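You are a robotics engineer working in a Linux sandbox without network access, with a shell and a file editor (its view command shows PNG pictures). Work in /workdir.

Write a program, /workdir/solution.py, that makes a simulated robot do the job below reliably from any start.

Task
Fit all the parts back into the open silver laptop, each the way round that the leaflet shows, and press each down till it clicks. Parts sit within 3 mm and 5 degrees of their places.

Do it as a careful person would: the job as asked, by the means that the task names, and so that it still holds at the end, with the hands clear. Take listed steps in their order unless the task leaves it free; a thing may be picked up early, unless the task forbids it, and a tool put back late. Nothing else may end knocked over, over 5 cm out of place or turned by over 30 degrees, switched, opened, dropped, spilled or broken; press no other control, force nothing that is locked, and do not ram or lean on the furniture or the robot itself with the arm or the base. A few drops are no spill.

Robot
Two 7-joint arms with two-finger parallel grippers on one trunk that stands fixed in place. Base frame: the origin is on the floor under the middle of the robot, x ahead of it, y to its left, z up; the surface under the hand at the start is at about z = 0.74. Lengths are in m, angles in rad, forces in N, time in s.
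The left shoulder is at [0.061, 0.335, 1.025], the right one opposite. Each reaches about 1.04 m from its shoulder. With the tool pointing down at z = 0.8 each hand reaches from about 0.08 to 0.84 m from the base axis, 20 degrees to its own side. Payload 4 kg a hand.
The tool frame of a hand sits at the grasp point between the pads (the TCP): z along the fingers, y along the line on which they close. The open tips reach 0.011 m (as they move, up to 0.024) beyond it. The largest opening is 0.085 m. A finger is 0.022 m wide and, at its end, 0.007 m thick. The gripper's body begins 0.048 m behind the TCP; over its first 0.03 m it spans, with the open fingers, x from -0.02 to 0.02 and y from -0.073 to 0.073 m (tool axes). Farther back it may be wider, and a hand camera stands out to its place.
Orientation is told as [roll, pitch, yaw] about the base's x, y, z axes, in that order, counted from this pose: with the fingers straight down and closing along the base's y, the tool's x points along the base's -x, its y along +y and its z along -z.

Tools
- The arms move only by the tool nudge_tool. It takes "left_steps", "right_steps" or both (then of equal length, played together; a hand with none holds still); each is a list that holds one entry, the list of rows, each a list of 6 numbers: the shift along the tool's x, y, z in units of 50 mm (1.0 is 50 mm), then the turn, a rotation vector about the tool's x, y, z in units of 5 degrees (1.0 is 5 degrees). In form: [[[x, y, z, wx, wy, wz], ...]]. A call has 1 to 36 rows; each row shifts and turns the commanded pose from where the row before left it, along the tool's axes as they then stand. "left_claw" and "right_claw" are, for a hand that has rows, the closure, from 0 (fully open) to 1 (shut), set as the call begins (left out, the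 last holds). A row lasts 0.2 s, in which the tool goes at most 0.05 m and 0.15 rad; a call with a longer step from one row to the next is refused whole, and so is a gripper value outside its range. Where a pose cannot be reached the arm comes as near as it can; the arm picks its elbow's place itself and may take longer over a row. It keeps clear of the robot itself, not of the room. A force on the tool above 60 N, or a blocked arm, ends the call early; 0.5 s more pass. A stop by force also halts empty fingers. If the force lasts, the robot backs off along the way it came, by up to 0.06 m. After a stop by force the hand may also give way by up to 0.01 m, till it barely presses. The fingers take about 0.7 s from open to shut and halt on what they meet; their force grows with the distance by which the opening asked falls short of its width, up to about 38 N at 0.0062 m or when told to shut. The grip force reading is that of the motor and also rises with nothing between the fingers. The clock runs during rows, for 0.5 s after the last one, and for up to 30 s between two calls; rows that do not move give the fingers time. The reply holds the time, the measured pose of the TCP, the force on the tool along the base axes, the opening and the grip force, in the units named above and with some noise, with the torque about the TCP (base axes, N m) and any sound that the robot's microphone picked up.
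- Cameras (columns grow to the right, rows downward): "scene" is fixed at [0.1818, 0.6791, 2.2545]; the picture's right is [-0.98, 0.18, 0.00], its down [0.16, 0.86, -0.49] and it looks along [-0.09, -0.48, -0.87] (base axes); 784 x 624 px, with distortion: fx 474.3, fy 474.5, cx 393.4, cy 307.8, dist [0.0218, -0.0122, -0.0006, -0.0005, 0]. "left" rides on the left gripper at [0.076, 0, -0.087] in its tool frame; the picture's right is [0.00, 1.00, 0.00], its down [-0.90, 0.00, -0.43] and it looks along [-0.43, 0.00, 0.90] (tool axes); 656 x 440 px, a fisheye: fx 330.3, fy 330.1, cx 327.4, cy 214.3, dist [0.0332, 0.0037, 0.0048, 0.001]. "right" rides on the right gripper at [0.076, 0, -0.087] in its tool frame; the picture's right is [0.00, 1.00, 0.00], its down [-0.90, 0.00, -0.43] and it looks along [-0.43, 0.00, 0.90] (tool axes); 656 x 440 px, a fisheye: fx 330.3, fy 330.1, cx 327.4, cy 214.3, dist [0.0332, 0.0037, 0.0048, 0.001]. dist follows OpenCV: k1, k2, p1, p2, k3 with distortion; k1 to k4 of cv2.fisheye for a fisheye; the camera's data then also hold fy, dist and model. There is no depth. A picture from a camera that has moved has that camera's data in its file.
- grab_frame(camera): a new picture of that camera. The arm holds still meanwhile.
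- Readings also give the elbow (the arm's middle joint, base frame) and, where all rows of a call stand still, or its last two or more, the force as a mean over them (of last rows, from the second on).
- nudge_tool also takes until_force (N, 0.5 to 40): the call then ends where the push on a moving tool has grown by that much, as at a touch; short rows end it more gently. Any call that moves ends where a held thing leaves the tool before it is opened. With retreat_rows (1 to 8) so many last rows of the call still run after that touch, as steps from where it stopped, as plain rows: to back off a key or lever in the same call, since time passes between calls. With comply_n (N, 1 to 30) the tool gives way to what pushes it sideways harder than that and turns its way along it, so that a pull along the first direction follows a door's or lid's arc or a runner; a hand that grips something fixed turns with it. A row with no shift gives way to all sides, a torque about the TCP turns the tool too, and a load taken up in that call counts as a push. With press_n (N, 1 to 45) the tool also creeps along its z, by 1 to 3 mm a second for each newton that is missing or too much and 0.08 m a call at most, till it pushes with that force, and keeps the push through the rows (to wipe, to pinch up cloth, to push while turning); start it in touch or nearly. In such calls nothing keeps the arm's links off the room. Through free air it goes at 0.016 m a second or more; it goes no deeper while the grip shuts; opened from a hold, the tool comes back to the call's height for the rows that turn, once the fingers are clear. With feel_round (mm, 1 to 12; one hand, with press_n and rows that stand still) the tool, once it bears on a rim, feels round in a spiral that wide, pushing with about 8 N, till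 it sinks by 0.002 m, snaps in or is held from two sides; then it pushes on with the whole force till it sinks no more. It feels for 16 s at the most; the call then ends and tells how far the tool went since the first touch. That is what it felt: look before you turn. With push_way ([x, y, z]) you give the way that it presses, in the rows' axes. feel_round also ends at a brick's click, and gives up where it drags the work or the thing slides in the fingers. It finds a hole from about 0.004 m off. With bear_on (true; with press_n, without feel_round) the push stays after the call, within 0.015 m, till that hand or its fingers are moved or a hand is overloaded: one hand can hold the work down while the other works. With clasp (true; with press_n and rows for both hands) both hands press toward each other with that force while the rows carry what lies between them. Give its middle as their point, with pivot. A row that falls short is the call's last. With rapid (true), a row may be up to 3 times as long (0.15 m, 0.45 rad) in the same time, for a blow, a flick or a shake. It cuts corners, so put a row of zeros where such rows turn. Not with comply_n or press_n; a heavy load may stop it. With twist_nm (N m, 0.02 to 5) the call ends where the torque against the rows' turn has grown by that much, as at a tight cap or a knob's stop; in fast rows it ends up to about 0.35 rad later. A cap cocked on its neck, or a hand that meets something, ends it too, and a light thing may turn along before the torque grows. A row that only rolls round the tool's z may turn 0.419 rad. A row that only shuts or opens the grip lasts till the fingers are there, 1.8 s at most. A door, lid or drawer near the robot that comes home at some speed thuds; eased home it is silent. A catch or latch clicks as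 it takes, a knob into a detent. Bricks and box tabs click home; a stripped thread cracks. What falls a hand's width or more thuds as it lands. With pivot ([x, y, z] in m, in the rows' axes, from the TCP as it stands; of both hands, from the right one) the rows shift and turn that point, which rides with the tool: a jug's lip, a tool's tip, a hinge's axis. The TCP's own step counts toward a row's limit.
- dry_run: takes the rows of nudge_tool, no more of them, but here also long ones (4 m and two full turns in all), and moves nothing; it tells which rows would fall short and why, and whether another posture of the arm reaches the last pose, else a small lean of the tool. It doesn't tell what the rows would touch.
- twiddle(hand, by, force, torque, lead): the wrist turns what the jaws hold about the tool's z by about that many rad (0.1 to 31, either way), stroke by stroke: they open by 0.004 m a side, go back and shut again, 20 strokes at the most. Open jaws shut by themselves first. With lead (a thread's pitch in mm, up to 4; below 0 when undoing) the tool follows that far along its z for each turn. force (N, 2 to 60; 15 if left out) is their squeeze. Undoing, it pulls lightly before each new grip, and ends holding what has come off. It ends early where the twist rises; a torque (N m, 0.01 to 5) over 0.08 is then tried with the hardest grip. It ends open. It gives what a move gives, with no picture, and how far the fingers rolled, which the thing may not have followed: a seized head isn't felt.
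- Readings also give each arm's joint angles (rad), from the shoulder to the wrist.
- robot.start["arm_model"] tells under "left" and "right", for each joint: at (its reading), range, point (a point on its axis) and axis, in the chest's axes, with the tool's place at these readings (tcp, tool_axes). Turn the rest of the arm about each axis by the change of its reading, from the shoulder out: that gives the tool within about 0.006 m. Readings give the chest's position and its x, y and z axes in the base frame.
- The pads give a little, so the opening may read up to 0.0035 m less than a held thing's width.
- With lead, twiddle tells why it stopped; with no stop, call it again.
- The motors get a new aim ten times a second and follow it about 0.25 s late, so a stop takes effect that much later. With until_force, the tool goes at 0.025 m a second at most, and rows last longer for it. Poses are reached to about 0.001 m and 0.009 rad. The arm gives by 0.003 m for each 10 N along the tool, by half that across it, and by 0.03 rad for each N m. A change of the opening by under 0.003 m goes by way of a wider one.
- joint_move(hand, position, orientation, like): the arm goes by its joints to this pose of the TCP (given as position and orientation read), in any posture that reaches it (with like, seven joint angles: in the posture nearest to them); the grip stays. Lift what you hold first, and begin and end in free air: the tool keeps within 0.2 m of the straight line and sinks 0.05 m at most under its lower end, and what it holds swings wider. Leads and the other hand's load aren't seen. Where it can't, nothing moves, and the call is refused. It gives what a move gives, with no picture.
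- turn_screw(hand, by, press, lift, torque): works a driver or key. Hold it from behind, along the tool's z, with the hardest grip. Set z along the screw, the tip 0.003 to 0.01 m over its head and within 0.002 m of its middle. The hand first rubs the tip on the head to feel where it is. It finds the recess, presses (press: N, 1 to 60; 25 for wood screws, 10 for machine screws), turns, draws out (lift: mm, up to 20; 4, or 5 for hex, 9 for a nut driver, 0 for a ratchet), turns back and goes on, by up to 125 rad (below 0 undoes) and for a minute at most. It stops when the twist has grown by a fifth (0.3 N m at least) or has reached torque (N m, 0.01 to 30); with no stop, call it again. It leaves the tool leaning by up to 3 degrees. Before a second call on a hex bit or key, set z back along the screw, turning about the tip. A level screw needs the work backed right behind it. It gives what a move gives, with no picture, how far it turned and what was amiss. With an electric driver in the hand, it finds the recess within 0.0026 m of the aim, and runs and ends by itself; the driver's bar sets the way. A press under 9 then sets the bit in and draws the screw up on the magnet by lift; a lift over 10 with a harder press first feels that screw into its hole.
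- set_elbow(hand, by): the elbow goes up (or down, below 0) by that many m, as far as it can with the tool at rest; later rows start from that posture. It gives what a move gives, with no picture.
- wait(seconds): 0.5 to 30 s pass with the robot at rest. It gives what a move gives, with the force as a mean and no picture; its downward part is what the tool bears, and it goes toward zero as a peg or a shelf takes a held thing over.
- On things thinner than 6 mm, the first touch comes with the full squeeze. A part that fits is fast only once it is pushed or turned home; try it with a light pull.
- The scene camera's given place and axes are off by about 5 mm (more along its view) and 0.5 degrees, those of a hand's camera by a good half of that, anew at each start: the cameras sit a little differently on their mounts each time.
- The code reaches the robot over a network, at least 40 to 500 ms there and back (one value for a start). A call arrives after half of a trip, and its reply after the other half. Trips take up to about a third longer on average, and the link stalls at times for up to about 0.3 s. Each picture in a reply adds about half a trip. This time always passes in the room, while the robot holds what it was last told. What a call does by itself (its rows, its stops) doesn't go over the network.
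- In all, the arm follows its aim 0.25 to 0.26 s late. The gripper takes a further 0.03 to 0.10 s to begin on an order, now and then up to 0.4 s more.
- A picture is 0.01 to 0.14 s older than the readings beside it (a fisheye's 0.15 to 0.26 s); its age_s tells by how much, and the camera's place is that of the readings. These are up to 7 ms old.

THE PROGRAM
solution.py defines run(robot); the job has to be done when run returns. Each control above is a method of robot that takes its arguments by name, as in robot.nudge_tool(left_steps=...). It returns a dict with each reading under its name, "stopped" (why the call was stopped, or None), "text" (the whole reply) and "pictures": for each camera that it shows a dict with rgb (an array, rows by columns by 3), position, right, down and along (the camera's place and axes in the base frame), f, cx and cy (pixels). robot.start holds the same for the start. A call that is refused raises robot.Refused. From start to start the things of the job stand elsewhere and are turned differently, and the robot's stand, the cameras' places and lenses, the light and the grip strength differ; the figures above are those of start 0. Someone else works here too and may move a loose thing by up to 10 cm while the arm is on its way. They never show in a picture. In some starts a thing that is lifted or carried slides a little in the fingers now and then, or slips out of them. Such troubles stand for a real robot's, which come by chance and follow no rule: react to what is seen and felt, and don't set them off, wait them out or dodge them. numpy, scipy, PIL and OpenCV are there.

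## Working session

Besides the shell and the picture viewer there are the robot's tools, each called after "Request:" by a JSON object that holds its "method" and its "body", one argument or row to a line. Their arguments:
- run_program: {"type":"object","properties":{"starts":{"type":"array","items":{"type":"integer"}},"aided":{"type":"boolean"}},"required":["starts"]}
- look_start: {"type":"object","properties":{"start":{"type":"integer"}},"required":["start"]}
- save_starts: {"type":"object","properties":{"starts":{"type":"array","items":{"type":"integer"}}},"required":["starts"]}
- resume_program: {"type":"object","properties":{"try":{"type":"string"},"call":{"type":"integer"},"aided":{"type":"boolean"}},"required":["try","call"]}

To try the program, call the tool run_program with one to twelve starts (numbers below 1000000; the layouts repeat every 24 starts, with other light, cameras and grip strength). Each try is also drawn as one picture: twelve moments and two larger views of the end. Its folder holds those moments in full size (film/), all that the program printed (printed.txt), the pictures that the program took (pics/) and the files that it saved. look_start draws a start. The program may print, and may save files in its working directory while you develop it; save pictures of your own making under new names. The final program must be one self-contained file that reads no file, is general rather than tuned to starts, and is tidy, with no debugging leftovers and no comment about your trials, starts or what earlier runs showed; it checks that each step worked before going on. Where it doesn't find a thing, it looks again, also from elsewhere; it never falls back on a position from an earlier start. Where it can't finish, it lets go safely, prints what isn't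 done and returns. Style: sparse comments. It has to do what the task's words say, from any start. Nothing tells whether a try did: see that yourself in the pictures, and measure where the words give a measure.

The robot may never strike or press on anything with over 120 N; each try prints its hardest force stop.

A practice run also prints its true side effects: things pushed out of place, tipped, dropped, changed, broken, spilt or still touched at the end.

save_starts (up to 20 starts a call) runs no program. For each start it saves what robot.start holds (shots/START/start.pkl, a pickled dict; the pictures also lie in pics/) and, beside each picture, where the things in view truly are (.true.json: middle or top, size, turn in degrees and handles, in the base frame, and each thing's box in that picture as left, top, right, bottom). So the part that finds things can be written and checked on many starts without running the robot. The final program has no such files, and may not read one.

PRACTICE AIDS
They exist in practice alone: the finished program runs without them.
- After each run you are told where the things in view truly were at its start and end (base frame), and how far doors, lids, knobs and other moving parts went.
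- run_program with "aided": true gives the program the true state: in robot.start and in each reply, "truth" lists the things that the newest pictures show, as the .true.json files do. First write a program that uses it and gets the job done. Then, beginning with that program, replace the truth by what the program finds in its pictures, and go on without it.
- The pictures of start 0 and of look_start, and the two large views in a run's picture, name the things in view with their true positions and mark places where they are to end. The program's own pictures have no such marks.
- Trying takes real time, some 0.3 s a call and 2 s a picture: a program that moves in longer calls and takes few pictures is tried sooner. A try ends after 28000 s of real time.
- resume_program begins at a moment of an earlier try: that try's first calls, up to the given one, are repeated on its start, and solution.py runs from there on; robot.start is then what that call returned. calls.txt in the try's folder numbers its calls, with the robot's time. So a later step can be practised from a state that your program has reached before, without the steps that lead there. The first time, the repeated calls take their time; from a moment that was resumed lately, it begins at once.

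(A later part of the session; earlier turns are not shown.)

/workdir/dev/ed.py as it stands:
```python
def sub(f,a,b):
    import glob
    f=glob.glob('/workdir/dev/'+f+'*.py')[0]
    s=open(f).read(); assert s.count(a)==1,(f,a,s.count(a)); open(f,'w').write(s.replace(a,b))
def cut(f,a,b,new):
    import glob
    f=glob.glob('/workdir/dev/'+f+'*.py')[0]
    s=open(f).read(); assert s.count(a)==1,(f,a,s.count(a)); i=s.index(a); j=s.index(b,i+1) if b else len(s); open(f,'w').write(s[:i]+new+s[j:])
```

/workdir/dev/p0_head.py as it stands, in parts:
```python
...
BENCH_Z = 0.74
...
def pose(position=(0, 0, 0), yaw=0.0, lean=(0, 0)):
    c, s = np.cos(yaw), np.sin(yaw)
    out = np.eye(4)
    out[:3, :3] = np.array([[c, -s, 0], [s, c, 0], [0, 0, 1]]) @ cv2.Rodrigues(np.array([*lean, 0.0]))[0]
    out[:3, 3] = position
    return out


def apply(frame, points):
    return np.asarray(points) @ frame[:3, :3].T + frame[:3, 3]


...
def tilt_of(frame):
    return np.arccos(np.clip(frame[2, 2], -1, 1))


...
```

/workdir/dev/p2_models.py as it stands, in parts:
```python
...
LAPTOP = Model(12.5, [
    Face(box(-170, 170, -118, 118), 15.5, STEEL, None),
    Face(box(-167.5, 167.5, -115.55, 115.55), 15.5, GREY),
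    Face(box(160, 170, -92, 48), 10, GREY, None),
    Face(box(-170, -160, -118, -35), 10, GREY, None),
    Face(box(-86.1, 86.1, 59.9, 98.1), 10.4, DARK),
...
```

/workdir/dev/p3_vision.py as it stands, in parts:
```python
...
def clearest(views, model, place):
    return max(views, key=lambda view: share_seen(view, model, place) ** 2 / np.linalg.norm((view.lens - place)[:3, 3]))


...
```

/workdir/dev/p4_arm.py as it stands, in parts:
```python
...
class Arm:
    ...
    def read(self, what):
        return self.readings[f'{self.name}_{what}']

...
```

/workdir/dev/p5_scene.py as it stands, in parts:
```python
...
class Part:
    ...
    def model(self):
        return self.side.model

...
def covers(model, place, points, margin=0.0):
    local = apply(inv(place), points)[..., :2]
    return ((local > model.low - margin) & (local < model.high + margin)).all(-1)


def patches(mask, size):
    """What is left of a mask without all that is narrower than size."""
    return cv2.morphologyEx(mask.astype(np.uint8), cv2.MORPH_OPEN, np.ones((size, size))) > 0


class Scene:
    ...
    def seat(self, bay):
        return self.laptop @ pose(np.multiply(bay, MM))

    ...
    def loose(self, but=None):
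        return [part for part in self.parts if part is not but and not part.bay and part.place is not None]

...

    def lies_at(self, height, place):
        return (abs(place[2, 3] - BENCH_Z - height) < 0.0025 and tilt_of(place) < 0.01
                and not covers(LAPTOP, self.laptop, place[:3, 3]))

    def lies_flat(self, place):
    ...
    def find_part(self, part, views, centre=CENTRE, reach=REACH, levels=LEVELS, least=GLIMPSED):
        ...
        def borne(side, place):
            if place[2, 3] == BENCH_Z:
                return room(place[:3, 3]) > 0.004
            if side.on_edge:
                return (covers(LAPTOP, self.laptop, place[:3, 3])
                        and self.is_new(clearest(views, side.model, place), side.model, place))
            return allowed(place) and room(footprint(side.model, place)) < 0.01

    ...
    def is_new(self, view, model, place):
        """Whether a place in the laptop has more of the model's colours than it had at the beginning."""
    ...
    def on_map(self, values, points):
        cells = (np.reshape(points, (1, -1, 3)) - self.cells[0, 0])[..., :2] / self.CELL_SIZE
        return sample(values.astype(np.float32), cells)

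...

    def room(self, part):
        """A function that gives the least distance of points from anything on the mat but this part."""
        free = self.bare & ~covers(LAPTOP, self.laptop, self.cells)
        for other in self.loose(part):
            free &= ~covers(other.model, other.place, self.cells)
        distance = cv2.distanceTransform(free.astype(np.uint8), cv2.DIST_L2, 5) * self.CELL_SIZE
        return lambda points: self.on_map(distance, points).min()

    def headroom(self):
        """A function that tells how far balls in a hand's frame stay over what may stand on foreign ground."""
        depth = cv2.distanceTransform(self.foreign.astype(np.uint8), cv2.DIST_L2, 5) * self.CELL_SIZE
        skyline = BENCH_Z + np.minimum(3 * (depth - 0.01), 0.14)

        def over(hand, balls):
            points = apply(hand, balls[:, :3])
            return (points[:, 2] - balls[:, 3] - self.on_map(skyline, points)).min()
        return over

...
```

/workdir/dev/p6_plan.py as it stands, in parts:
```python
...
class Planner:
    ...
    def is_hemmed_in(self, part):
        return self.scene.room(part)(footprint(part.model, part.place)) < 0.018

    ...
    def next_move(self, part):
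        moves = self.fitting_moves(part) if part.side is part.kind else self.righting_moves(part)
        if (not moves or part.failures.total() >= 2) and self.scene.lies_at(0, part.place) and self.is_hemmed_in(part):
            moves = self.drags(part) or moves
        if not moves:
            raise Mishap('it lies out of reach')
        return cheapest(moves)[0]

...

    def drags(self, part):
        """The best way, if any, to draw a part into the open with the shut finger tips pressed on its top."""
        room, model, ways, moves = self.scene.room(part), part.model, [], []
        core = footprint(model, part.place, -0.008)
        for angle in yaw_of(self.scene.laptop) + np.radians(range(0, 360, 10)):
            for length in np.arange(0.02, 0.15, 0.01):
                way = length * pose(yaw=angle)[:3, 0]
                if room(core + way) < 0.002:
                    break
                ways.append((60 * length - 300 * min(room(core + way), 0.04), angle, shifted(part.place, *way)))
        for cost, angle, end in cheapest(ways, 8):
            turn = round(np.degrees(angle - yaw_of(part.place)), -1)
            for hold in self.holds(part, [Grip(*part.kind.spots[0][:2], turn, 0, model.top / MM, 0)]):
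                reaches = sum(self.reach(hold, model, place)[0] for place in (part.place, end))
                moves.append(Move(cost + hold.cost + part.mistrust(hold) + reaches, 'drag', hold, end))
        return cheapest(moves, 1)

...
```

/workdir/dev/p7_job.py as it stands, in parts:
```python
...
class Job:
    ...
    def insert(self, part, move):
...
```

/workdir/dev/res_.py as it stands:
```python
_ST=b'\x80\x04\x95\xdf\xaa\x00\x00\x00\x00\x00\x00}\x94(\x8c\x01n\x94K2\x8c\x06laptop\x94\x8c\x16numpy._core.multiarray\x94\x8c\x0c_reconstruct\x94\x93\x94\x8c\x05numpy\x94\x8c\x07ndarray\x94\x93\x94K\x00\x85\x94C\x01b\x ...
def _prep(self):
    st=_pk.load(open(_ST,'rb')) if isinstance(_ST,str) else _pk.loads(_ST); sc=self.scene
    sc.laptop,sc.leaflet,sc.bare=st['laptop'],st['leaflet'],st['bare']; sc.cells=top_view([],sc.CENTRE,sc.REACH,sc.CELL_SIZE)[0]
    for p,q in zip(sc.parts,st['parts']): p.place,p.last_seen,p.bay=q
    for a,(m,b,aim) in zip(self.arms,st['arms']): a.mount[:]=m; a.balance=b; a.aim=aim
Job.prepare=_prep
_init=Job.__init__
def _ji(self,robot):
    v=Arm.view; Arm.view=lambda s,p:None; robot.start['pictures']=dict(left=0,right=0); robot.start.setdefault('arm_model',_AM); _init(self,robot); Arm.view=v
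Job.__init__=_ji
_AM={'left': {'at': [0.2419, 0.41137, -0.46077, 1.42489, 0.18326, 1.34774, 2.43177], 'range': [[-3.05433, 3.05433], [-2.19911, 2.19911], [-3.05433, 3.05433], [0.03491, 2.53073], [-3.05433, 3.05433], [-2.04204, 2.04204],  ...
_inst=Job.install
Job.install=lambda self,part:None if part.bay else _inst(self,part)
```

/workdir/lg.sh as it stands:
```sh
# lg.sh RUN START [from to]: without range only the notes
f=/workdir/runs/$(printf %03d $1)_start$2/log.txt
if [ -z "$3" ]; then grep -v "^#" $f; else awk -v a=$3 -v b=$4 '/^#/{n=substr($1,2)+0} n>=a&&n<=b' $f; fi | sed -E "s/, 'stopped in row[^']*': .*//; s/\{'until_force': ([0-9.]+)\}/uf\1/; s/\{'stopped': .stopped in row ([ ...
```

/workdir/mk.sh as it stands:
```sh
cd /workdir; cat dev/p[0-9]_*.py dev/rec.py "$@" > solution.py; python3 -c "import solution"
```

```bash
cd /workdir && rm dev/res_.py && mkdir -p dev/bak4 && cp dev/p[0-9]_*.py dev/bak4/ && python3 - <<'E'
import sys; sys.path.insert(0,'dev')
from ed import *
cut('p5','    def room(self, part):','    def headroom(self):','''    def in_laptop(self, place):
        return covers(LAPTOP, self.laptop, place[:3, 3])

    def room(self, part, inside=False):
        """A function that gives the least distance of points from all but this part, on the mat or in the laptop."""
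        free = self.bare & (covers(LAPTOP, self.laptop, self.cells) == inside)
        for other in self.loose(part):
            free &= ~covers(other.model, other.place, self.cells)
        for other in (other for other in self.parts if other.bay):
            cells = (apply(self.seat(other.bay), other.model.dots) - self.cells[0, 0]) / self.CELL_SIZE
            columns, rows, _ = cells.round().astype(int).T
            free[rows, columns] = False
        distance = cv2.distanceTransform(free.astype(np.uint8), cv2.DIST_L2, 5) * self.CELL_SIZE
        return lambda points: self.on_map(distance, points).min()

''')
sub('p5','''        return (abs(place[2, 3] - BENCH_Z - height) < 0.0025 and tilt_of(place) < 0.01
                and not covers(LAPTOP, self.laptop, place[:3, 3]))
''','''        return abs(place[2, 3] - BENCH_Z - height) < 0.0025 and tilt_of(place) < 0.01 and not self.in_laptop(place)
''')
sub('p5','''                return (covers(LAPTOP, self.laptop, place[:3, 3])
                        and self.is_new(clearest(views, side.model, place), side.model, place))
''','''                return self.in_laptop(place) and self.is_new(clearest(views, side.model, place), side.model, place)
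''')
sub('p5','''    def in_laptop(self, place):
        return covers(LAPTOP, self.laptop, place[:3, 3])

''','')
sub('p5','''    def lies_at(self''','''    def in_laptop(self, place):
        return covers(LAPTOP, self.laptop, place[:3, 3])

    def lies_at(self''')
sub('p6','''        if (not moves or part.failures.total() >= 2) and self.scene.lies_at(0, part.place) and self.is_hemmed_in(part):
            moves = self.drags(part) or moves
''','''        inside = self.scene.in_laptop(part.place)
        cramped = inside or (self.scene.lies_at(0, part.place) and self.is_hemmed_in(part))
        if cramped and (not moves or part.failures.total() >= 2 + 2 * inside):
            moves = self.drags(part, inside) or moves
''')
sub('p6','def drags(self, part):','def drags(self, part, inside):')
sub('p6','room, model, ways, moves = self.scene.room(part), part.model','room, model, ways, moves = self.scene.room(part, inside), part.model')
E
cat > dev/mkres.py <<'E'
# mkres.py RUN START STATE INDEX x y  -> dev/res_.py (binary blob inside: never print)
import sys,pickle,zlib,base64
r,s,n,k,x,y=sys.argv[1:]
blob=base64.b64encode(zlib.compress(open(f'/workdir/runs/{int(r):03d}_start{s}/state{n}.pkl','rb').read()))
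import glob
am=pickle.load(open(glob.glob('/workdir/shots/*/start.pkl')[0],'rb'))['arm_model']
open('/workdir/dev/res_.py','w').write(f'''
def _prep(self):
    import zlib,base64
    st=_pk.loads(zlib.decompress(base64.b64decode({blob!r}))); sc=self.scene
    sc.laptop,sc.leaflet,sc.bare=st['laptop'],st['leaflet'],st['bare']; sc.foreign=patches(~sc.bare,39)
    for p,q in zip(sc.parts,st['parts']): p.place,p.last_seen,p.bay=q
    for a,(m,b,aim) in zip(self.arms,st['arms']): a.mount[:]=m; a.balance=b
    self.arms[0].clicks=sum(bool(p.bay) for p in sc.parts)
    p=sc.parts[{k}]; p.place=None; p.last_seen=pose(({x},{y},.8)); p.handled=True
    Scene.is_new=lambda *a:False
Job.prepare=_prep
_init=Job.__init__
def _ji(self,robot):
    v=Arm.view; Arm.view=lambda s,p:None; robot.start['pictures']=dict(left=0,right=0); robot.start.setdefault('arm_model',{am!r}); _init(self,robot); Arm.view=v
Job.__init__=_ji
''')
E
python3 dev/mkres.py 35 8 241 9 0.57 0 && sh mk.sh dev/res_.py 2>&1 | cut -c1-200 | tail -3
```

```text
(no output)
```

Request:
{"method": "resume_program", "body": {
  "try": "035_start8",
  "call": 256,
  "aided": true
}}

```text
start 8: the program ran to its end; ended at 863 s after 152 calls; force stops 0; side effects: none; picture: runs/036_start8/film.png
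truly, at the start (base frame, m): silver laptop middle [0.619, -0.073, 0.75], turned -89.0 degrees; blower fan middle [0.411, 0.026, 0.745], turned 130.0 degrees; copper heat pipe middle [0.666, 0.224, 0.744], turned -106.0 degrees; laptop ram board middle [0.451, -0.362, 0.756], turned -65.0 degrees; wifi module middle [0.521, -0.309, 0.756], turned -65.0 degrees; yellow clock cell middle [0.542, -0.352, 0.757], turned -65.0 degrees; slim disk middle [0.684, -0.375, 0.744], turned 9.0 degrees; blue port board middle [0.487, -0.433, 0.758], turned -65.0 degrees; charging board middle [0.563, -0.398, 0.76], turned -65.0 degrees; flat battery middle [0.865, 0.263, 0.745], turned -19.0 degrees; laptop speaker middle [0.548, 0.159, 0.745], turned -123.0 degrees; laptop speaker middle [0.337, 0.139, 0.745], turned 162.0 degrees; pink parts rest middle [0.499, -0.374, 0.747], turned -65.0 degrees
truly, at the end (base frame, m): silver laptop middle [0.618, -0.074, 0.75], turned -89.0 degrees; blower fan middle [0.541, 0.037, 0.756], turned -89.0 degrees; copper heat pipe middle [0.566, 0.014, 0.759], turned -90.0 degrees; laptop ram board middle [0.644, -0.036, 0.759], turned -89.0 degrees; wifi module middle [0.557, -0.121, 0.757], turned -89.0 degrees; yellow clock cell middle [0.555, -0.167, 0.756], turned -67.0 degrees; slim disk middle [0.627, -0.154, 0.756], turned -89.0 degrees; blue port board middle [0.564, -0.222, 0.758], turned -89.0 degrees; charging board middle [0.64, -0.223, 0.76], turned -90.0 degrees; flat battery middle [0.697, -0.073, 0.756], turned -89.0 degrees; laptop speaker middle [0.706, -0.205, 0.756], turned -90.0 degrees; cooler fan middle [0.523, 0.588, 0.753], turned -90.0 degrees; finned heat sink middle [0.543, 0.49, 0.763], turned -90.0 degrees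; power module middle [0.543, 0.412, 0.766], turned -90.0 degrees; pink parts rest middle [0.499, -0.374, 0.747], turned -65.0 degrees; black video plug middle [0.625, -0.665, 0.745], turned -90.0 degrees
speaker: the fingers did not close on it as they should
speaker: the fingers did not close on it as they should
speaker: the fingers did not close on it as they should
speaker: the fingers did not close on it as they should
speaker: stopped in row 7 (right hand): the held thing left the tool; the commanded pose is now the measured one
All parts have clicked home.
```

```bash
cd /workdir && W=130 sh lg.sh 36 8 | grep -v wrong_side | grep -E "==|!!|see|done" | tail -14
```

```text
  !! advance stopped in row 7 (right hand): the held thing left the tool
  see speaker r=0.28 0.32 (556.6 37.9 752.6 -22.4 0 34.1) T(604 -100 753 10 t177)
  == speaker shift left cost 1.5 w=44 frame (0 0 25.9 90) to (410 -80 740 -80.1)
  see speaker r=0.02 0.00 False T(703 59 751 91 t0) T(604 -100 753 10 t177)
  see speaker r=0.28 0.27 (611.8 -141.8 753 -0.7 -0.7 58.6) T(409 -80 740 -80 t180)
  == speaker overturn right cost 9.7 w=22 frame (-11.5 0 24.6 0 58 180) to (408 -69 765.1 0 -56 -79.7)
  see speaker r=0.02 0.00 False T(703 59 751 91 t0) T(409 -80 740 -80 t180)
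  see speaker r=0.28 0.92 (409 -75.2 740 99.8) T(409 -76 740 -80 t0)
  == speaker insert right cost 1.6 w=44 frame (0 0 25.9 90) to (705.9 -204.3 750.6 90.7)
  see speaker r=0.02 0.91 (409.4 -75.5 740 99.7) T(409 -76 740 -80 t0)
  install speaker done at call 129 t=801.3
  == battery insert left cost 3.9 w=46 frame (-3.2 0 27.6 0 20 180) to (698.2 -72.9 750.6 -89.6)
  see battery r=0.02 0.57 (867 262 740 -18.6) T(865 263 740 -19 t0)
  install battery done at call 144 t=837.9
```

```bash
cd /workdir && W=130 sh lg.sh 36 8 | grep -v wrong_side | grep -E "==|!!|see|done|grasp" | tail -24 | head -11; grep -n "left the tool" runs/036_start8/log.txt | head -1 | cut -c1-10
```

```text
  == speaker drag left cost -6.5 w=0 frame (0 0 34.4 -160) to (542 -30.2 756.7 24.7)
  see speaker r=0.02 0.90 (571.6 -4.8 753.8 -0.5 -0.1 26.1) T(571 -6 753 26 t0)
  see speaker r=0.28 0.95 (564.8 -16.4 753.2 0 0.2 17.3) T(565 -17 753 17 t0)
  == speaker insert right cost 0.7 w=22 frame (0 0 26.6 180) to (705.9 -204.3 750.6 -89.3)
  see speaker r=0.02 0.90 (565.4 -17.1 752.9 -1.1 0.2 16.9) T(565 -17 753 17 t0)
  grasp w=0.0225 (-1.5 0 30.3 180)
  !! advance stopped in row 7 (right hand): the held thing left the tool
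  see speaker r=0.28 0.32 (556.6 37.9 752.6 -22.4 0 34.1) T(604 -100 753 10 t177)
  == speaker shift left cost 1.5 w=44 frame (0 0 25.9 90) to (410 -80 740 -80.1)
  see speaker r=0.02 0.00 False T(703 59 751 91 t0) T(604 -100 753 10 t177)
  grasp w=0.044 (0 -0.2 25.9 90)
143:#78 t=
```

```bash
cd /workdir && rm dev/res_.py; sh mk.sh; cat dev/p[0-9]_*.py | awk 'length>120'
```

```text
(no output)
```

Request:
{"method": "run_program", "body": {
  "starts": [4800,4801,4802,4803,4804,4805,4806,4807,4808,4809,4810,4811]
}}

```text
start 4800: the program ran to its end; ended at 709 s after 354 calls; force stops 0; side effects: none; picture: runs/037_start4800/film.png
truly, at the start (base frame, m): silver laptop middle [0.71, -0.048, 0.75], turned -90.0 degrees; blower fan middle [0.895, 0.237, 0.745], turned 98.0 degrees; copper heat pipe middle [0.712, 0.215, 0.744], turned 16.0 degrees; laptop ram board middle [0.679, -0.3, 0.756], turned -92.0 degrees; wifi module middle [0.765, -0.284, 0.756], turned -92.0 degrees; yellow clock cell middle [0.764, -0.332, 0.757], turned -92.0 degrees; slim disk middle [0.523, -0.308, 0.744], turned -62.0 degrees; blue port board middle [0.678, -0.38, 0.758], turned -92.0 degrees; charging board middle [0.762, -0.382, 0.76], turned -92.0 degrees; flat battery middle [0.731, 0.337, 0.745], turned -1.0 degrees; laptop speaker middle [0.521, 0.056, 0.745], turned 164.0 degrees; laptop speaker middle [0.447, -0.001, 0.745], turned -51.0 degrees; power module middle [0.643, 0.412, 0.766], turned -90.0 degrees; pink parts rest middle [0.716, -0.333, 0.747], turned -92.0 degrees; finned heat sink middle [0.643, 0.49, 0.763], turned -90.0 degrees; red ram stick middle [0.785, 0.408, 0.763], turned -90.0 degrees
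truly, at the end (base frame, m): silver laptop middle [0.709, -0.048, 0.75], turned -90.0 degrees; blower fan middle [0.633, 0.064, 0.756], turned -90.0 degrees; copper heat pipe middle [0.657, 0.04, 0.759], turned -90.0 degrees; wifi module middle [0.647, -0.094, 0.757], turned -90.0 degrees; yellow clock cell middle [0.645, -0.14, 0.756], turned -91.0 degrees; slim disk middle [0.717, -0.128, 0.756], turned -90.0 degrees; blue port board middle [0.653, -0.195, 0.758], turned -90.0 degrees; charging board middle [0.729, -0.197, 0.76], turned -90.0 degrees; flat battery middle [0.731, 0.337, 0.745], turned -1.0 degrees; laptop speaker middle [0.795, -0.18, 0.756], turned 90.0 degrees; laptop speaker middle [0.469, 0.071, 0.745], turned -39.0 degrees; cooler fan middle [0.623, 0.588, 0.753], turned -90.0 degrees; finned heat sink middle [0.643, 0.49, 0.763], turned -90.0 degrees
speaker: the fingers did not close on it as they should
Stopping: the speaker could not be fitted
Not fitted: speaker, battery

start 4801: the program ran to its end; ended at 428 s after 178 calls; force stops 0; side effects: none; picture: runs/037_start4801/film.png
truly, at the start (base frame, m): silver laptop middle [0.521, 0.025, 0.75], turned -179.0 degrees; blower fan middle [0.443, 0.204, 0.745], turned 31.0 degrees; copper heat pipe middle [0.613, 0.259, 0.744], turned -90.0 degrees; laptop ram board middle [0.501, -0.242, 0.756], turned -113.0 degrees; wifi module middle [0.587, -0.259, 0.756], turned -113.0 degrees; yellow clock cell middle [0.568, -0.303, 0.757], turned -113.0 degrees; slim disk middle [0.724, -0.387, 0.744], turned 4.0 degrees; blue port board middle [0.471, -0.316, 0.758], turned -113.0 degrees; charging board middle [0.548, -0.349, 0.76], turned -113.0 degrees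; flat battery middle [0.778, 0.268, 0.745], turned -91.0 degrees; laptop speaker middle [0.557, 0.395, 0.745], turned -84.0 degrees; laptop speaker middle [0.325, 0.227, 0.745], turned 4.0 degrees; pink parts rest middle [0.523, -0.286, 0.747], turned -113.0 degrees
truly, at the end (base frame, m): silver laptop middle [0.521, 0.025, 0.75], turned -179.0 degrees; blower fan middle [0.632, 0.103, 0.756], turned -179.0 degrees; copper heat pipe middle [0.609, 0.079, 0.759], turned -179.0 degrees; laptop ram board middle [0.56, 0.0, 0.759], turned -179.0 degrees; wifi module middle [0.474, 0.086, 0.757], turned -179.0 degrees; yellow clock cell middle [0.428, 0.087, 0.756], turned -114.0 degrees; slim disk middle [0.441, 0.016, 0.756], turned -179.0 degrees; blue port board middle [0.373, 0.078, 0.758], turned -179.0 degrees; charging board middle [0.373, 0.002, 0.76], turned -179.0 degrees; flat battery middle [0.523, -0.054, 0.756], turned -179.0 degrees; laptop speaker middle [0.391, -0.063, 0.756], turned 1.0 degrees; laptop speaker middle [0.655, -0.058, 0.756], turned -179.0 degrees; cooler fan middle [0.523, 0.638, 0.753], turned -90.0 degrees; finned heat sink middle [0.543, 0.54, 0.763], turned -90.0 degrees; power module middle [0.543, 0.462, 0.766], turned -90.0 degrees; processor middle [0.603, 0.65, 0.756], turned -90.0 degrees
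wifi module: the fingers did not close on it as they should
All parts have clicked home.

start 4802: the program ran to its end; ended at 444 s after 187 calls; force stops 0; side effects: none; picture: runs/037_start4802/film.png
truly, at the start (base frame, m): silver laptop middle [0.506, -0.139, 0.75], turned -1.0 degrees; blower fan middle [0.449, 0.117, 0.745], turned 39.0 degrees; copper heat pipe middle [0.689, 0.134, 0.744], turned -65.0 degrees; laptop ram board middle [0.49, -0.346, 0.756], turned -109.0 degrees; wifi module middle [0.577, -0.358, 0.756], turned -109.0 degrees; yellow clock cell middle [0.561, -0.403, 0.757], turned -109.0 degrees; slim disk middle [0.685, -0.329, 0.744], turned 123.0 degrees; blue port board middle [0.466, -0.423, 0.758], turned -109.0 degrees; charging board middle [0.545, -0.451, 0.76], turned -109.0 degrees; flat battery middle [0.89, 0.124, 0.745], turned 104.0 degrees; laptop speaker middle [0.431, 0.03, 0.745], turned -171.0 degrees; laptop speaker middle [0.513, 0.245, 0.745], turned -107.0 degrees; pink parts rest middle [0.515, -0.389, 0.747], turned -109.0 degrees; power module middle [0.543, 0.312, 0.766], turned -90.0 degrees; finned heat sink middle [0.543, 0.39, 0.763], turned -90.0 degrees; red ram stick middle [0.685, 0.308, 0.763], turned -90.0 degrees
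truly, at the end (base frame, m): silver laptop middle [0.506, -0.139, 0.75], turned -1.0 degrees; blower fan middle [0.393, -0.213, 0.756], turned -1.0 degrees; copper heat pipe middle [0.417, -0.189, 0.759], turned -1.0 degrees; laptop ram board middle [0.469, -0.112, 0.759], turned -1.0 degrees; wifi module middle [0.551, -0.201, 0.757], turned 0.0 degrees; yellow clock cell middle [0.597, -0.204, 0.756], turned -107.0 degrees; slim disk middle [0.587, -0.132, 0.756], turned -1.0 degrees; blue port board middle [0.653, -0.197, 0.758], turned 0.0 degrees; charging board middle [0.656, -0.121, 0.76], turned -1.0 degrees; flat battery middle [0.508, -0.06, 0.756], turned -1.0 degrees; laptop speaker middle [0.376, -0.05, 0.756], turned 179.0 degrees; cooler fan middle [0.523, 0.488, 0.753], turned -90.0 degrees; processor middle [0.603, 0.5, 0.756], turned -90.0 degrees; pink parts rest middle [0.515, -0.389, 0.747], turned -109.0 degrees; finned heat sink middle [0.543, 0.39, 0.763], turned -90.0 degrees; black video plug middle [0.625, -0.765, 0.745], turned -90.0 degrees
wifi module: the fingers did not close on it as they should
All parts have clicked home.

start 4803: the program ran to its end; ended at 482 s after 203 calls; force stops 0; side effects: none; picture: runs/037_start4803/film.png
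truly, at the start (base frame, m): silver laptop middle [0.64, 0.031, 0.75], turned -91.0 degrees; blower fan middle [0.395, 0.318, 0.745], turned -42.0 degrees; copper heat pipe middle [0.625, 0.356, 0.744], turned -92.0 degrees; laptop ram board middle [0.536, -0.237, 0.756], turned -83.0 degrees; wifi module middle [0.62, -0.209, 0.756], turned -83.0 degrees; yellow clock cell middle [0.625, -0.256, 0.757], turned -83.0 degrees; slim disk middle [0.731, -0.3, 0.744], turned -82.0 degrees; blue port board middle [0.548, -0.316, 0.758], turned -83.0 degrees; charging board middle [0.631, -0.306, 0.76], turned -83.0 degrees; flat battery middle [0.823, 0.413, 0.745], turned 19.0 degrees; laptop speaker middle [0.455, 0.148, 0.745], turned -105.0 degrees; laptop speaker middle [0.39, 0.154, 0.745], turned -159.0 degrees; pink parts rest middle [0.578, -0.264, 0.747], turned -83.0 degrees
truly, at the end (base frame, m): silver laptop middle [0.64, 0.031, 0.75], turned -91.0 degrees; blower fan middle [0.567, 0.145, 0.756], turned -92.0 degrees; copper heat pipe middle [0.59, 0.121, 0.759], turned -91.0 degrees; laptop ram board middle [0.667, 0.069, 0.759], turned -91.0 degrees; wifi module middle [0.577, -0.013, 0.757], turned -91.0 degrees; yellow clock cell middle [0.574, -0.059, 0.756], turned -74.0 degrees; slim disk middle [0.646, -0.049, 0.756], turned -91.0 degrees; blue port board middle [0.58, -0.114, 0.758], turned -91.0 degrees; charging board middle [0.656, -0.118, 0.76], turned -91.0 degrees; flat battery middle [0.719, 0.029, 0.756], turned -91.0 degrees; laptop speaker middle [0.729, 0.161, 0.756], turned 89.0 degrees; laptop speaker middle [0.723, -0.103, 0.756], turned 89.0 degrees; cooler fan middle [0.523, 0.688, 0.753], turned -90.0 degrees; finned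 heat sink middle [0.543, 0.59, 0.763], turned -90.0 degrees; power module middle [0.543, 0.512, 0.766], turned -90.0 degrees; card rack middle [0.623, 0.612, 0.747], turned -90.0 degrees
ram board: the fingers did not close on it as they should
All parts have clicked home.

start 4804: the program ran to its end; ended at 525 s after 195 calls; force stops 0; side effects: none; picture: runs/037_start4804/film.png
truly, at the start (base frame, m): silver laptop middle [0.641, 0.055, 0.75], turned -87.0 degrees; blower fan middle [0.412, -0.005, 0.745], turned -85.0 degrees; copper heat pipe middle [0.611, 0.405, 0.744], turned -75.0 degrees; laptop ram board middle [0.548, -0.219, 0.756], turned -116.0 degrees; wifi module middle [0.634, -0.241, 0.756], turned -116.0 degrees; yellow clock cell middle [0.613, -0.284, 0.757], turned -116.0 degrees; slim disk middle [0.759, -0.307, 0.744], turned -64.0 degrees; blue port board middle [0.515, -0.292, 0.758], turned -116.0 degrees; charging board middle [0.591, -0.329, 0.76], turned -116.0 degrees; flat battery middle [0.795, 0.42, 0.745], turned -40.0 degrees; laptop speaker middle [0.32, 0.374, 0.745], turned 131.0 degrees; laptop speaker middle [0.436, 0.258, 0.745], turned 45.0 degrees; pink parts rest middle [0.569, -0.265, 0.747], turned -116.0 degrees; power module middle [0.543, 0.562, 0.766], turned -90.0 degrees
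truly, at the end (base frame, m): silver laptop middle [0.641, 0.055, 0.75], turned -87.0 degrees; blower fan middle [0.56, 0.164, 0.756], turned -87.0 degrees; copper heat pipe middle [0.585, 0.141, 0.759], turned -88.0 degrees; laptop ram board middle [0.665, 0.094, 0.759], turned -87.0 degrees; wifi module middle [0.581, 0.006, 0.757], turned -87.0 degrees; yellow clock cell middle [0.581, -0.04, 0.756], turned -113.0 degrees; slim disk middle [0.652, -0.025, 0.756], turned -87.0 degrees; blue port board middle [0.591, -0.094, 0.758], turned -88.0 degrees; charging board middle [0.667, -0.093, 0.76], turned -87.0 degrees; flat battery middle [0.72, 0.059, 0.756], turned -87.0 degrees; laptop speaker middle [0.733, -0.073, 0.756], turned 93.0 degrees; laptop speaker middle [0.721, 0.191, 0.756], turned -87.0 degrees; finned heat sink middle [0.543, 0.64, 0.763], turned -90.0 degrees; cooler fan middle [0.523, 0.738, 0.753], turned -90.0 degrees; processor middle [0.603, 0.75, 0.756], turned -90.0 degrees; card rack middle [0.623, 0.662, 0.747], turned -90.0 degrees
heat pipe: the fingers did not close on it as they should
All parts have clicked home.

start 4805: the program ran to its end; ended at 492 s after 197 calls; force stops 0; side effects: none; picture: runs/037_start4805/film.png
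truly, at the start (base frame, m): silver laptop middle [0.63, 0.04, 0.75], turned -86.0 degrees; blower fan middle [0.347, 0.236, 0.745], turned -71.0 degrees; copper heat pipe middle [0.648, 0.327, 0.744], turned -103.0 degrees; laptop ram board middle [0.531, -0.228, 0.756], turned -80.0 degrees; wifi module middle [0.612, -0.195, 0.756], turned -80.0 degrees; yellow clock cell middle [0.621, -0.242, 0.757], turned -80.0 degrees; slim disk middle [0.739, -0.314, 0.744], turned 34.0 degrees; blue port board middle [0.546, -0.306, 0.758], turned -80.0 degrees; charging board middle [0.629, -0.292, 0.76], turned -80.0 degrees; flat battery middle [0.866, 0.291, 0.745], turned 170.0 degrees; laptop speaker middle [0.367, 0.045, 0.745], turned -24.0 degrees; laptop speaker middle [0.433, 0.312, 0.745], turned 69.0 degrees; pink parts rest middle [0.574, -0.253, 0.747], turned -80.0 degrees; power module middle [0.543, 0.512, 0.766], turned -90.0 degrees; leaflet middle [0.889, 0.002, 0.873], turned -88.0 degrees; red ram stick middle [0.685, 0.508, 0.763], turned -90.0 degrees
truly, at the end (base frame, m): silver laptop middle [0.63, 0.04, 0.75], turned -86.0 degrees; blower fan middle [0.547, 0.147, 0.756], turned -86.0 degrees; copper heat pipe middle [0.572, 0.125, 0.759], turned -86.0 degrees; laptop ram board middle [0.653, 0.08, 0.759], turned -86.0 degrees; wifi module middle [0.571, -0.01, 0.757], turned -86.0 degrees; yellow clock cell middle [0.572, -0.056, 0.756], turned -78.0 degrees; slim disk middle [0.643, -0.039, 0.756], turned -86.0 degrees; blue port board middle [0.584, -0.111, 0.758], turned -86.0 degrees; charging board middle [0.66, -0.107, 0.76], turned -86.0 degrees; flat battery middle [0.709, 0.045, 0.756], turned -86.0 degrees; laptop speaker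 middle [0.725, -0.086, 0.756], turned 94.0 degrees; laptop speaker middle [0.707, 0.177, 0.756], turned -86.0 degrees; cooler fan middle [0.523, 0.688, 0.753], turned -90.0 degrees; finned heat sink middle [0.543, 0.59, 0.763], turned -90.0 degrees; power module middle [0.543, 0.512, 0.766], turned -90.0 degrees; card rack middle [0.623, 0.612, 0.747], turned -90.0 degrees
All parts have clicked home.

start 4806: the program ran to its end; ended at 473 s after 194 calls; force stops 0; side effects: none; picture: runs/037_start4806/film.png
truly, at the start (base frame, m): silver laptop middle [0.635, 0.007, 0.75], turned -88.0 degrees; blower fan middle [0.448, 0.272, 0.745], turned -56.0 degrees; copper heat pipe middle [0.613, 0.319, 0.744], turned -66.0 degrees; laptop ram board middle [0.509, -0.273, 0.756], turned -84.0 degrees; wifi module middle [0.592, -0.245, 0.756], turned -84.0 degrees; yellow clock cell middle [0.598, -0.293, 0.757], turned -84.0 degrees; slim disk middle [0.717, -0.297, 0.744], turned 154.0 degrees; blue port board middle [0.52, -0.352, 0.758], turned -84.0 degrees; charging board middle [0.603, -0.343, 0.76], turned -84.0 degrees; flat battery middle [0.753, 0.315, 0.745], turned -90.0 degrees; laptop speaker middle [0.444, 0.065, 0.745], turned -59.0 degrees; laptop speaker middle [0.894, 0.238, 0.745], turned 170.0 degrees; pink parts rest middle [0.55, -0.3, 0.747], turned -84.0 degrees; power module middle [0.543, 0.512, 0.766], turned -90.0 degrees; red ram stick middle [0.685, 0.508, 0.763], turned -90.0 degrees; black video plug middle [0.625, -0.565, 0.745], turned -90.0 degrees
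truly, at the end (base frame, m): silver laptop middle [0.635, 0.007, 0.75], turned -88.0 degrees; blower fan middle [0.555, 0.116, 0.756], turned -88.0 degrees; copper heat pipe middle [0.58, 0.094, 0.759], turned -88.0 degrees; laptop ram board middle [0.66, 0.046, 0.759], turned -87.0 degrees; wifi module middle [0.575, -0.041, 0.757], turned -88.0 degrees; yellow clock cell middle [0.575, -0.087, 0.756], turned -85.0 degrees; slim disk middle [0.646, -0.072, 0.756], turned -88.0 degrees; blue port board middle [0.585, -0.142, 0.758], turned -88.0 degrees; charging board middle [0.661, -0.141, 0.76], turned -88.0 degrees; flat battery middle [0.714, 0.01, 0.756], turned -88.0 degrees; laptop speaker middle [0.726, -0.121, 0.756], turned 92.0 degrees; laptop speaker middle [0.716, 0.142, 0.756], turned -88.0 degrees; finned heat sink middle [0.543, 0.59, 0.763], turned -90.0 degrees; power module middle [0.543, 0.512, 0.766], turned -90.0 degrees; card rack middle [0.623, 0.612, 0.747], turned -90.0 degrees; black video plug middle [0.625, -0.565, 0.745], turned -90.0 degrees
All parts have clicked home.

start 4807: the program ran to its end; ended at 448 s after 179 calls; force stops 0; side effects: none; picture: runs/037_start4807/film.png
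truly, at the start (base frame, m): silver laptop middle [0.478, -0.028, 0.75], turned 12.0 degrees; blower fan middle [0.399, 0.23, 0.745], turned 93.0 degrees; copper heat pipe middle [0.644, 0.214, 0.744], turned -90.0 degrees; laptop ram board middle [0.471, -0.381, 0.756], turned -68.0 degrees; wifi module middle [0.543, -0.332, 0.756], turned -68.0 degrees; yellow clock cell middle [0.562, -0.376, 0.757], turned -68.0 degrees; slim disk middle [0.57, -0.23, 0.744], turned -16.0 degrees; blue port board middle [0.503, -0.454, 0.758], turned -68.0 degrees; charging board middle [0.581, -0.422, 0.76], turned -68.0 degrees; flat battery middle [0.787, 0.187, 0.745], turned -69.0 degrees; laptop speaker middle [0.531, 0.208, 0.745], turned 127.0 degrees; laptop speaker middle [0.577, 0.346, 0.745], turned 27.0 degrees; pink parts rest middle [0.518, -0.396, 0.747], turned -68.0 degrees; leaflet middle [0.789, -0.163, 0.873], turned -91.0 degrees; power module middle [0.543, 0.412, 0.766], turned -90.0 degrees
truly, at the end (base frame, m): silver laptop middle [0.478, -0.028, 0.75], turned 12.0 degrees; blower fan middle [0.384, -0.125, 0.756], turned 12.0 degrees; copper heat pipe middle [0.402, -0.097, 0.759], turned 12.0 degrees; laptop ram board middle [0.436, -0.01, 0.759], turned 12.0 degrees; wifi module middle [0.536, -0.079, 0.757], turned 13.0 degrees; yellow clock cell middle [0.581, -0.072, 0.756], turned -68.0 degrees; slim disk middle [0.555, -0.004, 0.756], turned 12.0 degrees; blue port board middle [0.634, -0.052, 0.758], turned 12.0 degrees; charging board middle [0.62, 0.022, 0.76], turned 12.0 degrees; flat battery middle [0.462, 0.05, 0.756], turned 12.0 degrees; laptop speaker middle [0.59, 0.083, 0.756], turned 12.0 degrees; laptop speaker middle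 [0.331, 0.029, 0.756], turned 12.0 degrees; cooler fan middle [0.523, 0.588, 0.753], turned -90.0 degrees; finned heat sink middle [0.543, 0.49, 0.763], turned -90.0 degrees; processor middle [0.603, 0.6, 0.756], turned -90.0 degrees; power module middle [0.543, 0.412, 0.766], turned -90.0 degrees
All parts have clicked home.

start 4808: the program ran to its end; ended at 33 s after 12 calls; force stops 0; side effects: none; picture: runs/037_start4808/film.png
truly, at the start (base frame, m): silver laptop middle [0.619, -0.073, 0.75], turned -89.0 degrees; blower fan middle [0.411, 0.026, 0.745], turned 130.0 degrees; copper heat pipe middle [0.666, 0.224, 0.744], turned -106.0 degrees; laptop ram board middle [0.451, -0.362, 0.756], turned -65.0 degrees; wifi module middle [0.521, -0.309, 0.756], turned -65.0 degrees; yellow clock cell middle [0.542, -0.352, 0.757], turned -65.0 degrees; slim disk middle [0.684, -0.375, 0.744], turned 9.0 degrees; blue port board middle [0.487, -0.433, 0.758], turned -65.0 degrees; charging board middle [0.563, -0.397, 0.76], turned -65.0 degrees; flat battery middle [0.865, 0.263, 0.745], turned -19.0 degrees; laptop speaker middle [0.548, 0.159, 0.745], turned -123.0 degrees; laptop speaker middle [0.337, 0.139, 0.745], turned 162.0 degrees; pink parts rest middle [0.499, -0.374, 0.747], turned -65.0 degrees; power module middle [0.543, 0.412, 0.766], turned -90.0 degrees; red ram stick middle [0.685, 0.408, 0.763], turned -90.0 degrees; leaflet middle [0.861, -0.075, 0.873], turned -91.0 degrees
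truly, at the end (base frame, m): silver laptop middle [0.619, -0.073, 0.75], turned -89.0 degrees; blower fan middle [0.411, 0.026, 0.745], turned 130.0 degrees; copper heat pipe middle [0.666, 0.224, 0.744], turned -106.0 degrees; laptop ram board middle [0.451, -0.362, 0.756], turned -65.0 degrees; wifi module middle [0.521, -0.309, 0.756], turned -65.0 degrees; yellow clock cell middle [0.542, -0.352, 0.757], turned -65.0 degrees; slim disk middle [0.684, -0.375, 0.744], turned 9.0 degrees; blue port board middle [0.487, -0.433, 0.758], turned -65.0 degrees; charging board middle [0.563, -0.397, 0.76], turned -65.0 degrees; flat battery middle [0.865, 0.263, 0.745], turned -19.0 degrees; laptop speaker middle [0.548, 0.159, 0.745], turned -123.0 degrees; laptop speaker middle [0.337, 0.139, 0.745], turned 162.0 degrees; cooler fan middle [0.523, 0.588, 0.753], turned -90.0 degrees; finned heat sink middle [0.543, 0.49, 0.763], turned -90.0 degrees; processor middle [0.603, 0.6, 0.756], turned -90.0 degrees; power module middle [0.543, 0.412, 0.766], turned -90.0 degrees
Stopping: the arm fell short of its aim
Not fitted: fan, heat pipe, ram board, clock cell, wifi module, charging board, port board, disk, speaker, speaker, battery

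start 4809: the program ran to its end; ended at 15 s after 8 calls; force stops 0; side effects: none; picture: runs/037_start4809/film.png
truly, at the start (base frame, m): silver laptop middle [0.527, -0.04, 0.75], turned -167.0 degrees; blower fan middle [0.476, 0.322, 0.745], turned -164.0 degrees; copper heat pipe middle [0.637, 0.233, 0.744], turned -100.0 degrees; laptop ram board middle [0.42, -0.274, 0.756], turned -94.0 degrees; wifi module middle [0.507, -0.262, 0.756], turned -94.0 degrees; yellow clock cell middle [0.503, -0.31, 0.757], turned -94.0 degrees; slim disk middle [0.6, -0.273, 0.744], turned -64.0 degrees; blue port board middle [0.416, -0.354, 0.758], turned -94.0 degrees; charging board middle [0.5, -0.36, 0.76], turned -94.0 degrees; flat battery middle [0.808, 0.284, 0.745], turned -147.0 degrees; laptop speaker middle [0.5, 0.198, 0.745], turned -108.0 degrees; laptop speaker middle [0.403, 0.213, 0.745], turned 165.0 degrees; pink parts rest middle [0.455, -0.308, 0.747], turned -94.0 degrees; power module middle [0.543, 0.412, 0.766], turned -90.0 degrees; red ram stick middle [0.685, 0.408, 0.763], turned -90.0 degrees; red ram stick middle [0.685, 0.45, 0.763], turned -90.0 degrees
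truly, at the end (base frame, m): silver laptop middle [0.527, -0.04, 0.75], turned -167.0 degrees; blower fan middle [0.476, 0.322, 0.745], turned -164.0 degrees; copper heat pipe middle [0.637, 0.233, 0.744], turned -100.0 degrees; laptop ram board middle [0.42, -0.274, 0.756], turned -94.0 degrees; wifi module middle [0.507, -0.262, 0.756], turned -94.0 degrees; yellow clock cell middle [0.503, -0.31, 0.757], turned -94.0 degrees; slim disk middle [0.6, -0.273, 0.744], turned -64.0 degrees; blue port board middle [0.416, -0.354, 0.758], turned -94.0 degrees; charging board middle [0.5, -0.36, 0.76], turned -94.0 degrees; flat battery middle [0.808, 0.284, 0.745], turned -147.0 degrees; laptop speaker middle [0.5, 0.198, 0.745], turned -108.0 degrees; laptop speaker middle [0.403, 0.213, 0.745], turned 165.0 degrees; pink parts rest middle [0.455, -0.308, 0.747], turned -94.0 degrees; cooler fan middle [0.523, 0.588, 0.753], turned -90.0 degrees; finned heat sink middle [0.543, 0.49, 0.763], turned -90.0 degrees; processor middle [0.603, 0.6, 0.756], turned -90.0 degrees
Stopping: the arm fell short of its aim
Not fitted: fan, heat pipe, ram board, clock cell, wifi module, charging board, port board, disk, speaker, speaker, battery

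start 4810: the program ran to its end; ended at 470 s after 198 calls; force stops 0; side effects: none; picture: runs/037_start4810/film.png
truly, at the start (base frame, m): silver laptop middle [0.54, -0.03, 0.75], turned 171.0 degrees; blower fan middle [0.376, 0.209, 0.745], turned 15.0 degrees; copper heat pipe middle [0.577, 0.236, 0.744], turned 64.0 degrees; laptop ram board middle [0.571, -0.263, 0.756], turned -110.0 degrees; wifi module middle [0.657, -0.276, 0.756], turned -110.0 degrees; yellow clock cell middle [0.641, -0.321, 0.757], turned -110.0 degrees; slim disk middle [0.763, -0.248, 0.744], turned -5.0 degrees; blue port board middle [0.545, -0.339, 0.758], turned -110.0 degrees; charging board middle [0.624, -0.368, 0.76], turned -110.0 degrees; flat battery middle [0.708, 0.398, 0.745], turned 5.0 degrees; laptop speaker middle [0.456, 0.222, 0.745], turned 50.0 degrees; laptop speaker middle [0.703, 0.187, 0.745], turned -145.0 degrees; pink parts rest middle [0.595, -0.307, 0.747], turned -110.0 degrees
truly, at the end (base frame, m): silver laptop middle [0.54, -0.03, 0.75], turned 171.0 degrees; blower fan middle [0.662, 0.028, 0.756], turned 171.0 degrees; copper heat pipe middle [0.636, 0.008, 0.759], turned 171.0 degrees; laptop ram board middle [0.574, -0.062, 0.759], turned 171.0 degrees; wifi module middle [0.504, 0.038, 0.757], turned 170.0 degrees; yellow clock cell middle [0.459, 0.047, 0.756], turned -111.0 degrees; slim disk middle [0.46, -0.026, 0.756], turned 171.0 degrees; blue port board middle [0.403, 0.047, 0.758], turned 171.0 degrees; charging board middle [0.39, -0.028, 0.76], turned 171.0 degrees; flat battery middle [0.529, -0.108, 0.756], turned 171.0 degrees; laptop speaker middle [0.658, -0.135, 0.756], turned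 -9.0 degrees; laptop speaker middle [0.397, -0.096, 0.756], turned 172.0 degrees; cooler fan middle [0.523, 0.688, 0.753], turned -90.0 degrees; finned heat sink middle [0.543, 0.59, 0.763], turned -90.0 degrees; power module middle [0.543, 0.512, 0.766], turned -90.0 degrees; processor middle [0.603, 0.7, 0.756], turned -90.0 degrees
All parts have clicked home.

start 4811: the program ran to its end; ended at 457 s after 184 calls; force stops 0; side effects: none; picture: runs/037_start4811/film.png
truly, at the start (base frame, m): silver laptop middle [0.638, -0.025, 0.75], turned -90.0 degrees; blower fan middle [0.671, 0.243, 0.745], turned 22.0 degrees; copper heat pipe middle [0.334, 0.136, 0.744], turned -78.0 degrees; laptop ram board middle [0.483, -0.29, 0.756], turned -101.0 degrees; wifi module middle [0.571, -0.289, 0.756], turned -101.0 degrees; yellow clock cell middle [0.562, -0.336, 0.757], turned -101.0 degrees; slim disk middle [0.688, -0.345, 0.744], turned -123.0 degrees; blue port board middle [0.47, -0.369, 0.758], turned -101.0 degrees; charging board middle [0.552, -0.385, 0.76], turned -101.0 degrees; flat battery middle [0.822, 0.304, 0.745], turned -48.0 degrees; laptop speaker middle [0.425, 0.282, 0.745], turned 58.0 degrees; laptop speaker middle [0.493, 0.347, 0.745], turned 4.0 degrees; pink parts rest middle [0.514, -0.329, 0.747], turned -101.0 degrees; power module middle [0.543, 0.462, 0.766], turned -90.0 degrees; red ram stick middle [0.685, 0.458, 0.763], turned -90.0 degrees
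truly, at the end (base frame, m): silver laptop middle [0.637, -0.025, 0.75], turned -90.0 degrees; blower fan middle [0.56, 0.087, 0.756], turned -90.0 degrees; copper heat pipe middle [0.584, 0.063, 0.759], turned -89.0 degrees; laptop ram board middle [0.662, 0.013, 0.759], turned -90.0 degrees; wifi module middle [0.575, -0.071, 0.757], turned -89.0 degrees; yellow clock cell middle [0.573, -0.117, 0.756], turned -99.0 degrees; slim disk middle [0.645, -0.105, 0.756], turned -90.0 degrees; blue port board middle [0.581, -0.172, 0.758], turned -90.0 degrees; charging board middle [0.657, -0.174, 0.76], turned -90.0 degrees; flat battery middle [0.716, -0.024, 0.756], turned -90.0 degrees; laptop speaker middle [0.723, -0.156, 0.756], turned -90.0 degrees; laptop speaker middle [0.722, 0.108, 0.756], turned -90.0 degrees; cooler fan middle [0.523, 0.638, 0.753], turned -90.0 degrees; finned heat sink middle [0.543, 0.54, 0.763], turned -90.0 degrees; power module middle [0.543, 0.462, 0.766], turned -90.0 degrees; processor middle [0.603, 0.65, 0.756], turned -90.0 degrees
All parts have clicked home.
```

```bash
cd /workdir && J=1 W=260 sh lg.sh 37 4808 1 12 | grep -v creep; echo; J=1 W=260 sh lg.sh 37 4809 1 8 | grep -v creep
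```

```text
#1 l n=7 d=[-110.2,146.8,-40.3] {'claw': 0.176} p=[621.3,280.0,1039.4] o=[-0.004,-0.002,0.312] F=[0.02,0.6,0.21] w=0.0706 g=0.0 j=[-0.1,0.7,-0.5,1.0,0.3,1.5,2.6] 
#2 grab left 
#3 l n=8 d=[222.9,92.3,-0.3] {'claw': 0.176} p=[379.5,299.8,1040.2] o=[0.0,0.002,0.304] F=[-0.84,0.12,-0.16] w=0.0706 g=0.1 j=[-0.4,0.1,-0.6,1.8,0.0,1.3,2.7] 
#4 grab left 
#5 l n=22 d=[-305.7,45.7,60.0]  p=[296.6,626.9,979.5] o=[0.0,-0.003,3.1] F=[0.03,0.11,0.21] w=0.0706 g=0.0 j=[-0.8,0.2,0.1,1.8,-0.0,1.1,1.0] 
#6 r n=7 d=[-176.3,68.2,45.8] {'claw': 0.176} p=[617.8,-281.1,1039.7] o=[0.001,-0.001,-0.309] F=[0.86,-0.13,0.2] w=0.0703 g=0.2 j=[2.7,-0.9,1.9,1.0,0.8,1.7,2.3] 
#7 grab right 
#8 r n=8 d=[222.1,-91.4,-0.1] {'claw': 0.176} p=[381.3,-299.1,1040.7] o=[0.001,-0.001,-0.309] F=[-0.97,-0.01,-0.01] w=0.0703 g=0.0 j=[2.0,-0.5,1.4,1.9,0.5,1.4,2.1] 
#9 grab right 
#10 r n=22 d=[-306.0,-46.2,60.2]  p=[295.0,-626.7,981.8] o=[0.002,-0.002,-3.098] F=[-0.16,-0.36,-0.45] w=0.0703 g=0.1 j=[1.5,-0.3,2.2,1.8,0.3,1.1,0.7] 
  fit_laptop 0.92 (620 -72.2 740 -89.2)
#11 r n=22 d=[599.9,286.4,120.4] {'claw': 0.0} p=[649.0,-97.2,860.8] o=[-0.002,0.0,-0.419] F=[0.4,0.0,-0.6] w=0.0853 g=0.0 j=[3.1,-1.3,1.6,1.0,1.3,1.7,1.8] {'right hand out of reach,approached as far as the arm can': 'row 20 (row 20: joint 1 at its end (1 is a
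  !! calibrate the arm fell short of its aim
#12 r n=22 d=[-551.5,-349.3,-118.7]  p=[297.4,-630.1,978.5] o=[-0.007,0.0,-3.1] F=[-0.67,0.27,0.09] w=0.0853 g=0.2 j=[1.3,-0.9,1.4,1.8,0.8,1.5,0.0] 

#1 l n=7 d=[-112.3,126.8,-53.5] {'claw': 0.176} p=[619.1,280.2,1041.1] o=[-0.004,0.0,0.311] F=[0.07,0.58,0.36] w=0.0705 g=0.0 j=[-0.1,0.7,-0.4,1.0,0.3,1.5,2.6] 
#2 grab left 
#3 l n=8 d=[222.3,91.9,0.3] {'claw': 0.176} p=[379.1,298.7,1040.7] o=[0.0,0.0,0.309] F=[-0.7,-0.03,0.26] w=0.0705 g=0.0 j=[-0.4,0.1,-0.5,1.8,0.0,1.3,2.7] 
#4 grab left 
#5 l n=22 d=[-306.2,45.3,60.2]  p=[295.6,627.6,980.5] o=[0.004,-0.002,3.096] F=[-0.42,0.1,0.05] w=0.0705 g=0.0 j=[-0.8,0.2,0.2,1.8,-0.0,1.1,1.0] 
#6 r n=36 d=[9.2,-25.3,-15.4] {'claw': 0.176} p=[534.4,-341.1,1023.1] o=[-0.004,-0.004,0.855] F=[-0.6,-0.4,-1.0] w=0.0699 g=0.1 j=[-0.6,1.2,-2.0,1.4,1.3,2.0,3.1] {'right hand out of reach,approached as far as the arm can': 'row 7 (row 7: joint 6,7 at its end (
#7 r n=9 d=[0.0,19.7,-3.0] {'claw': 0.176} p=[533.8,-339.7,1023.4] o=[-0.003,-0.005,0.864] F=[0.4,-0.2,-0.2] w=0.0705 g=0.0 j=[-0.6,1.2,-2.0,1.4,1.3,2.0,3.1] {'right hand out of reach,approached as far as the arm can': 'row 1 (row 1: joint 6,7 at its end (1 is
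  !! prepare the arm fell short of its aim
#8 r n=19 d=[125.3,205.4,42.5]  p=[532.7,-340.9,1022.4] o=[-0.003,-0.005,0.864] F=[0.2,0.2,0.1] w=0.0705 g=0.1 j=[-0.6,1.2,-2.0,1.4,1.2,2.0,3.1] {'right hand out of reach,approached as far as the arm can': 'row 1 (row 1: joint 6,7 at its end (1 is at the shoul
```

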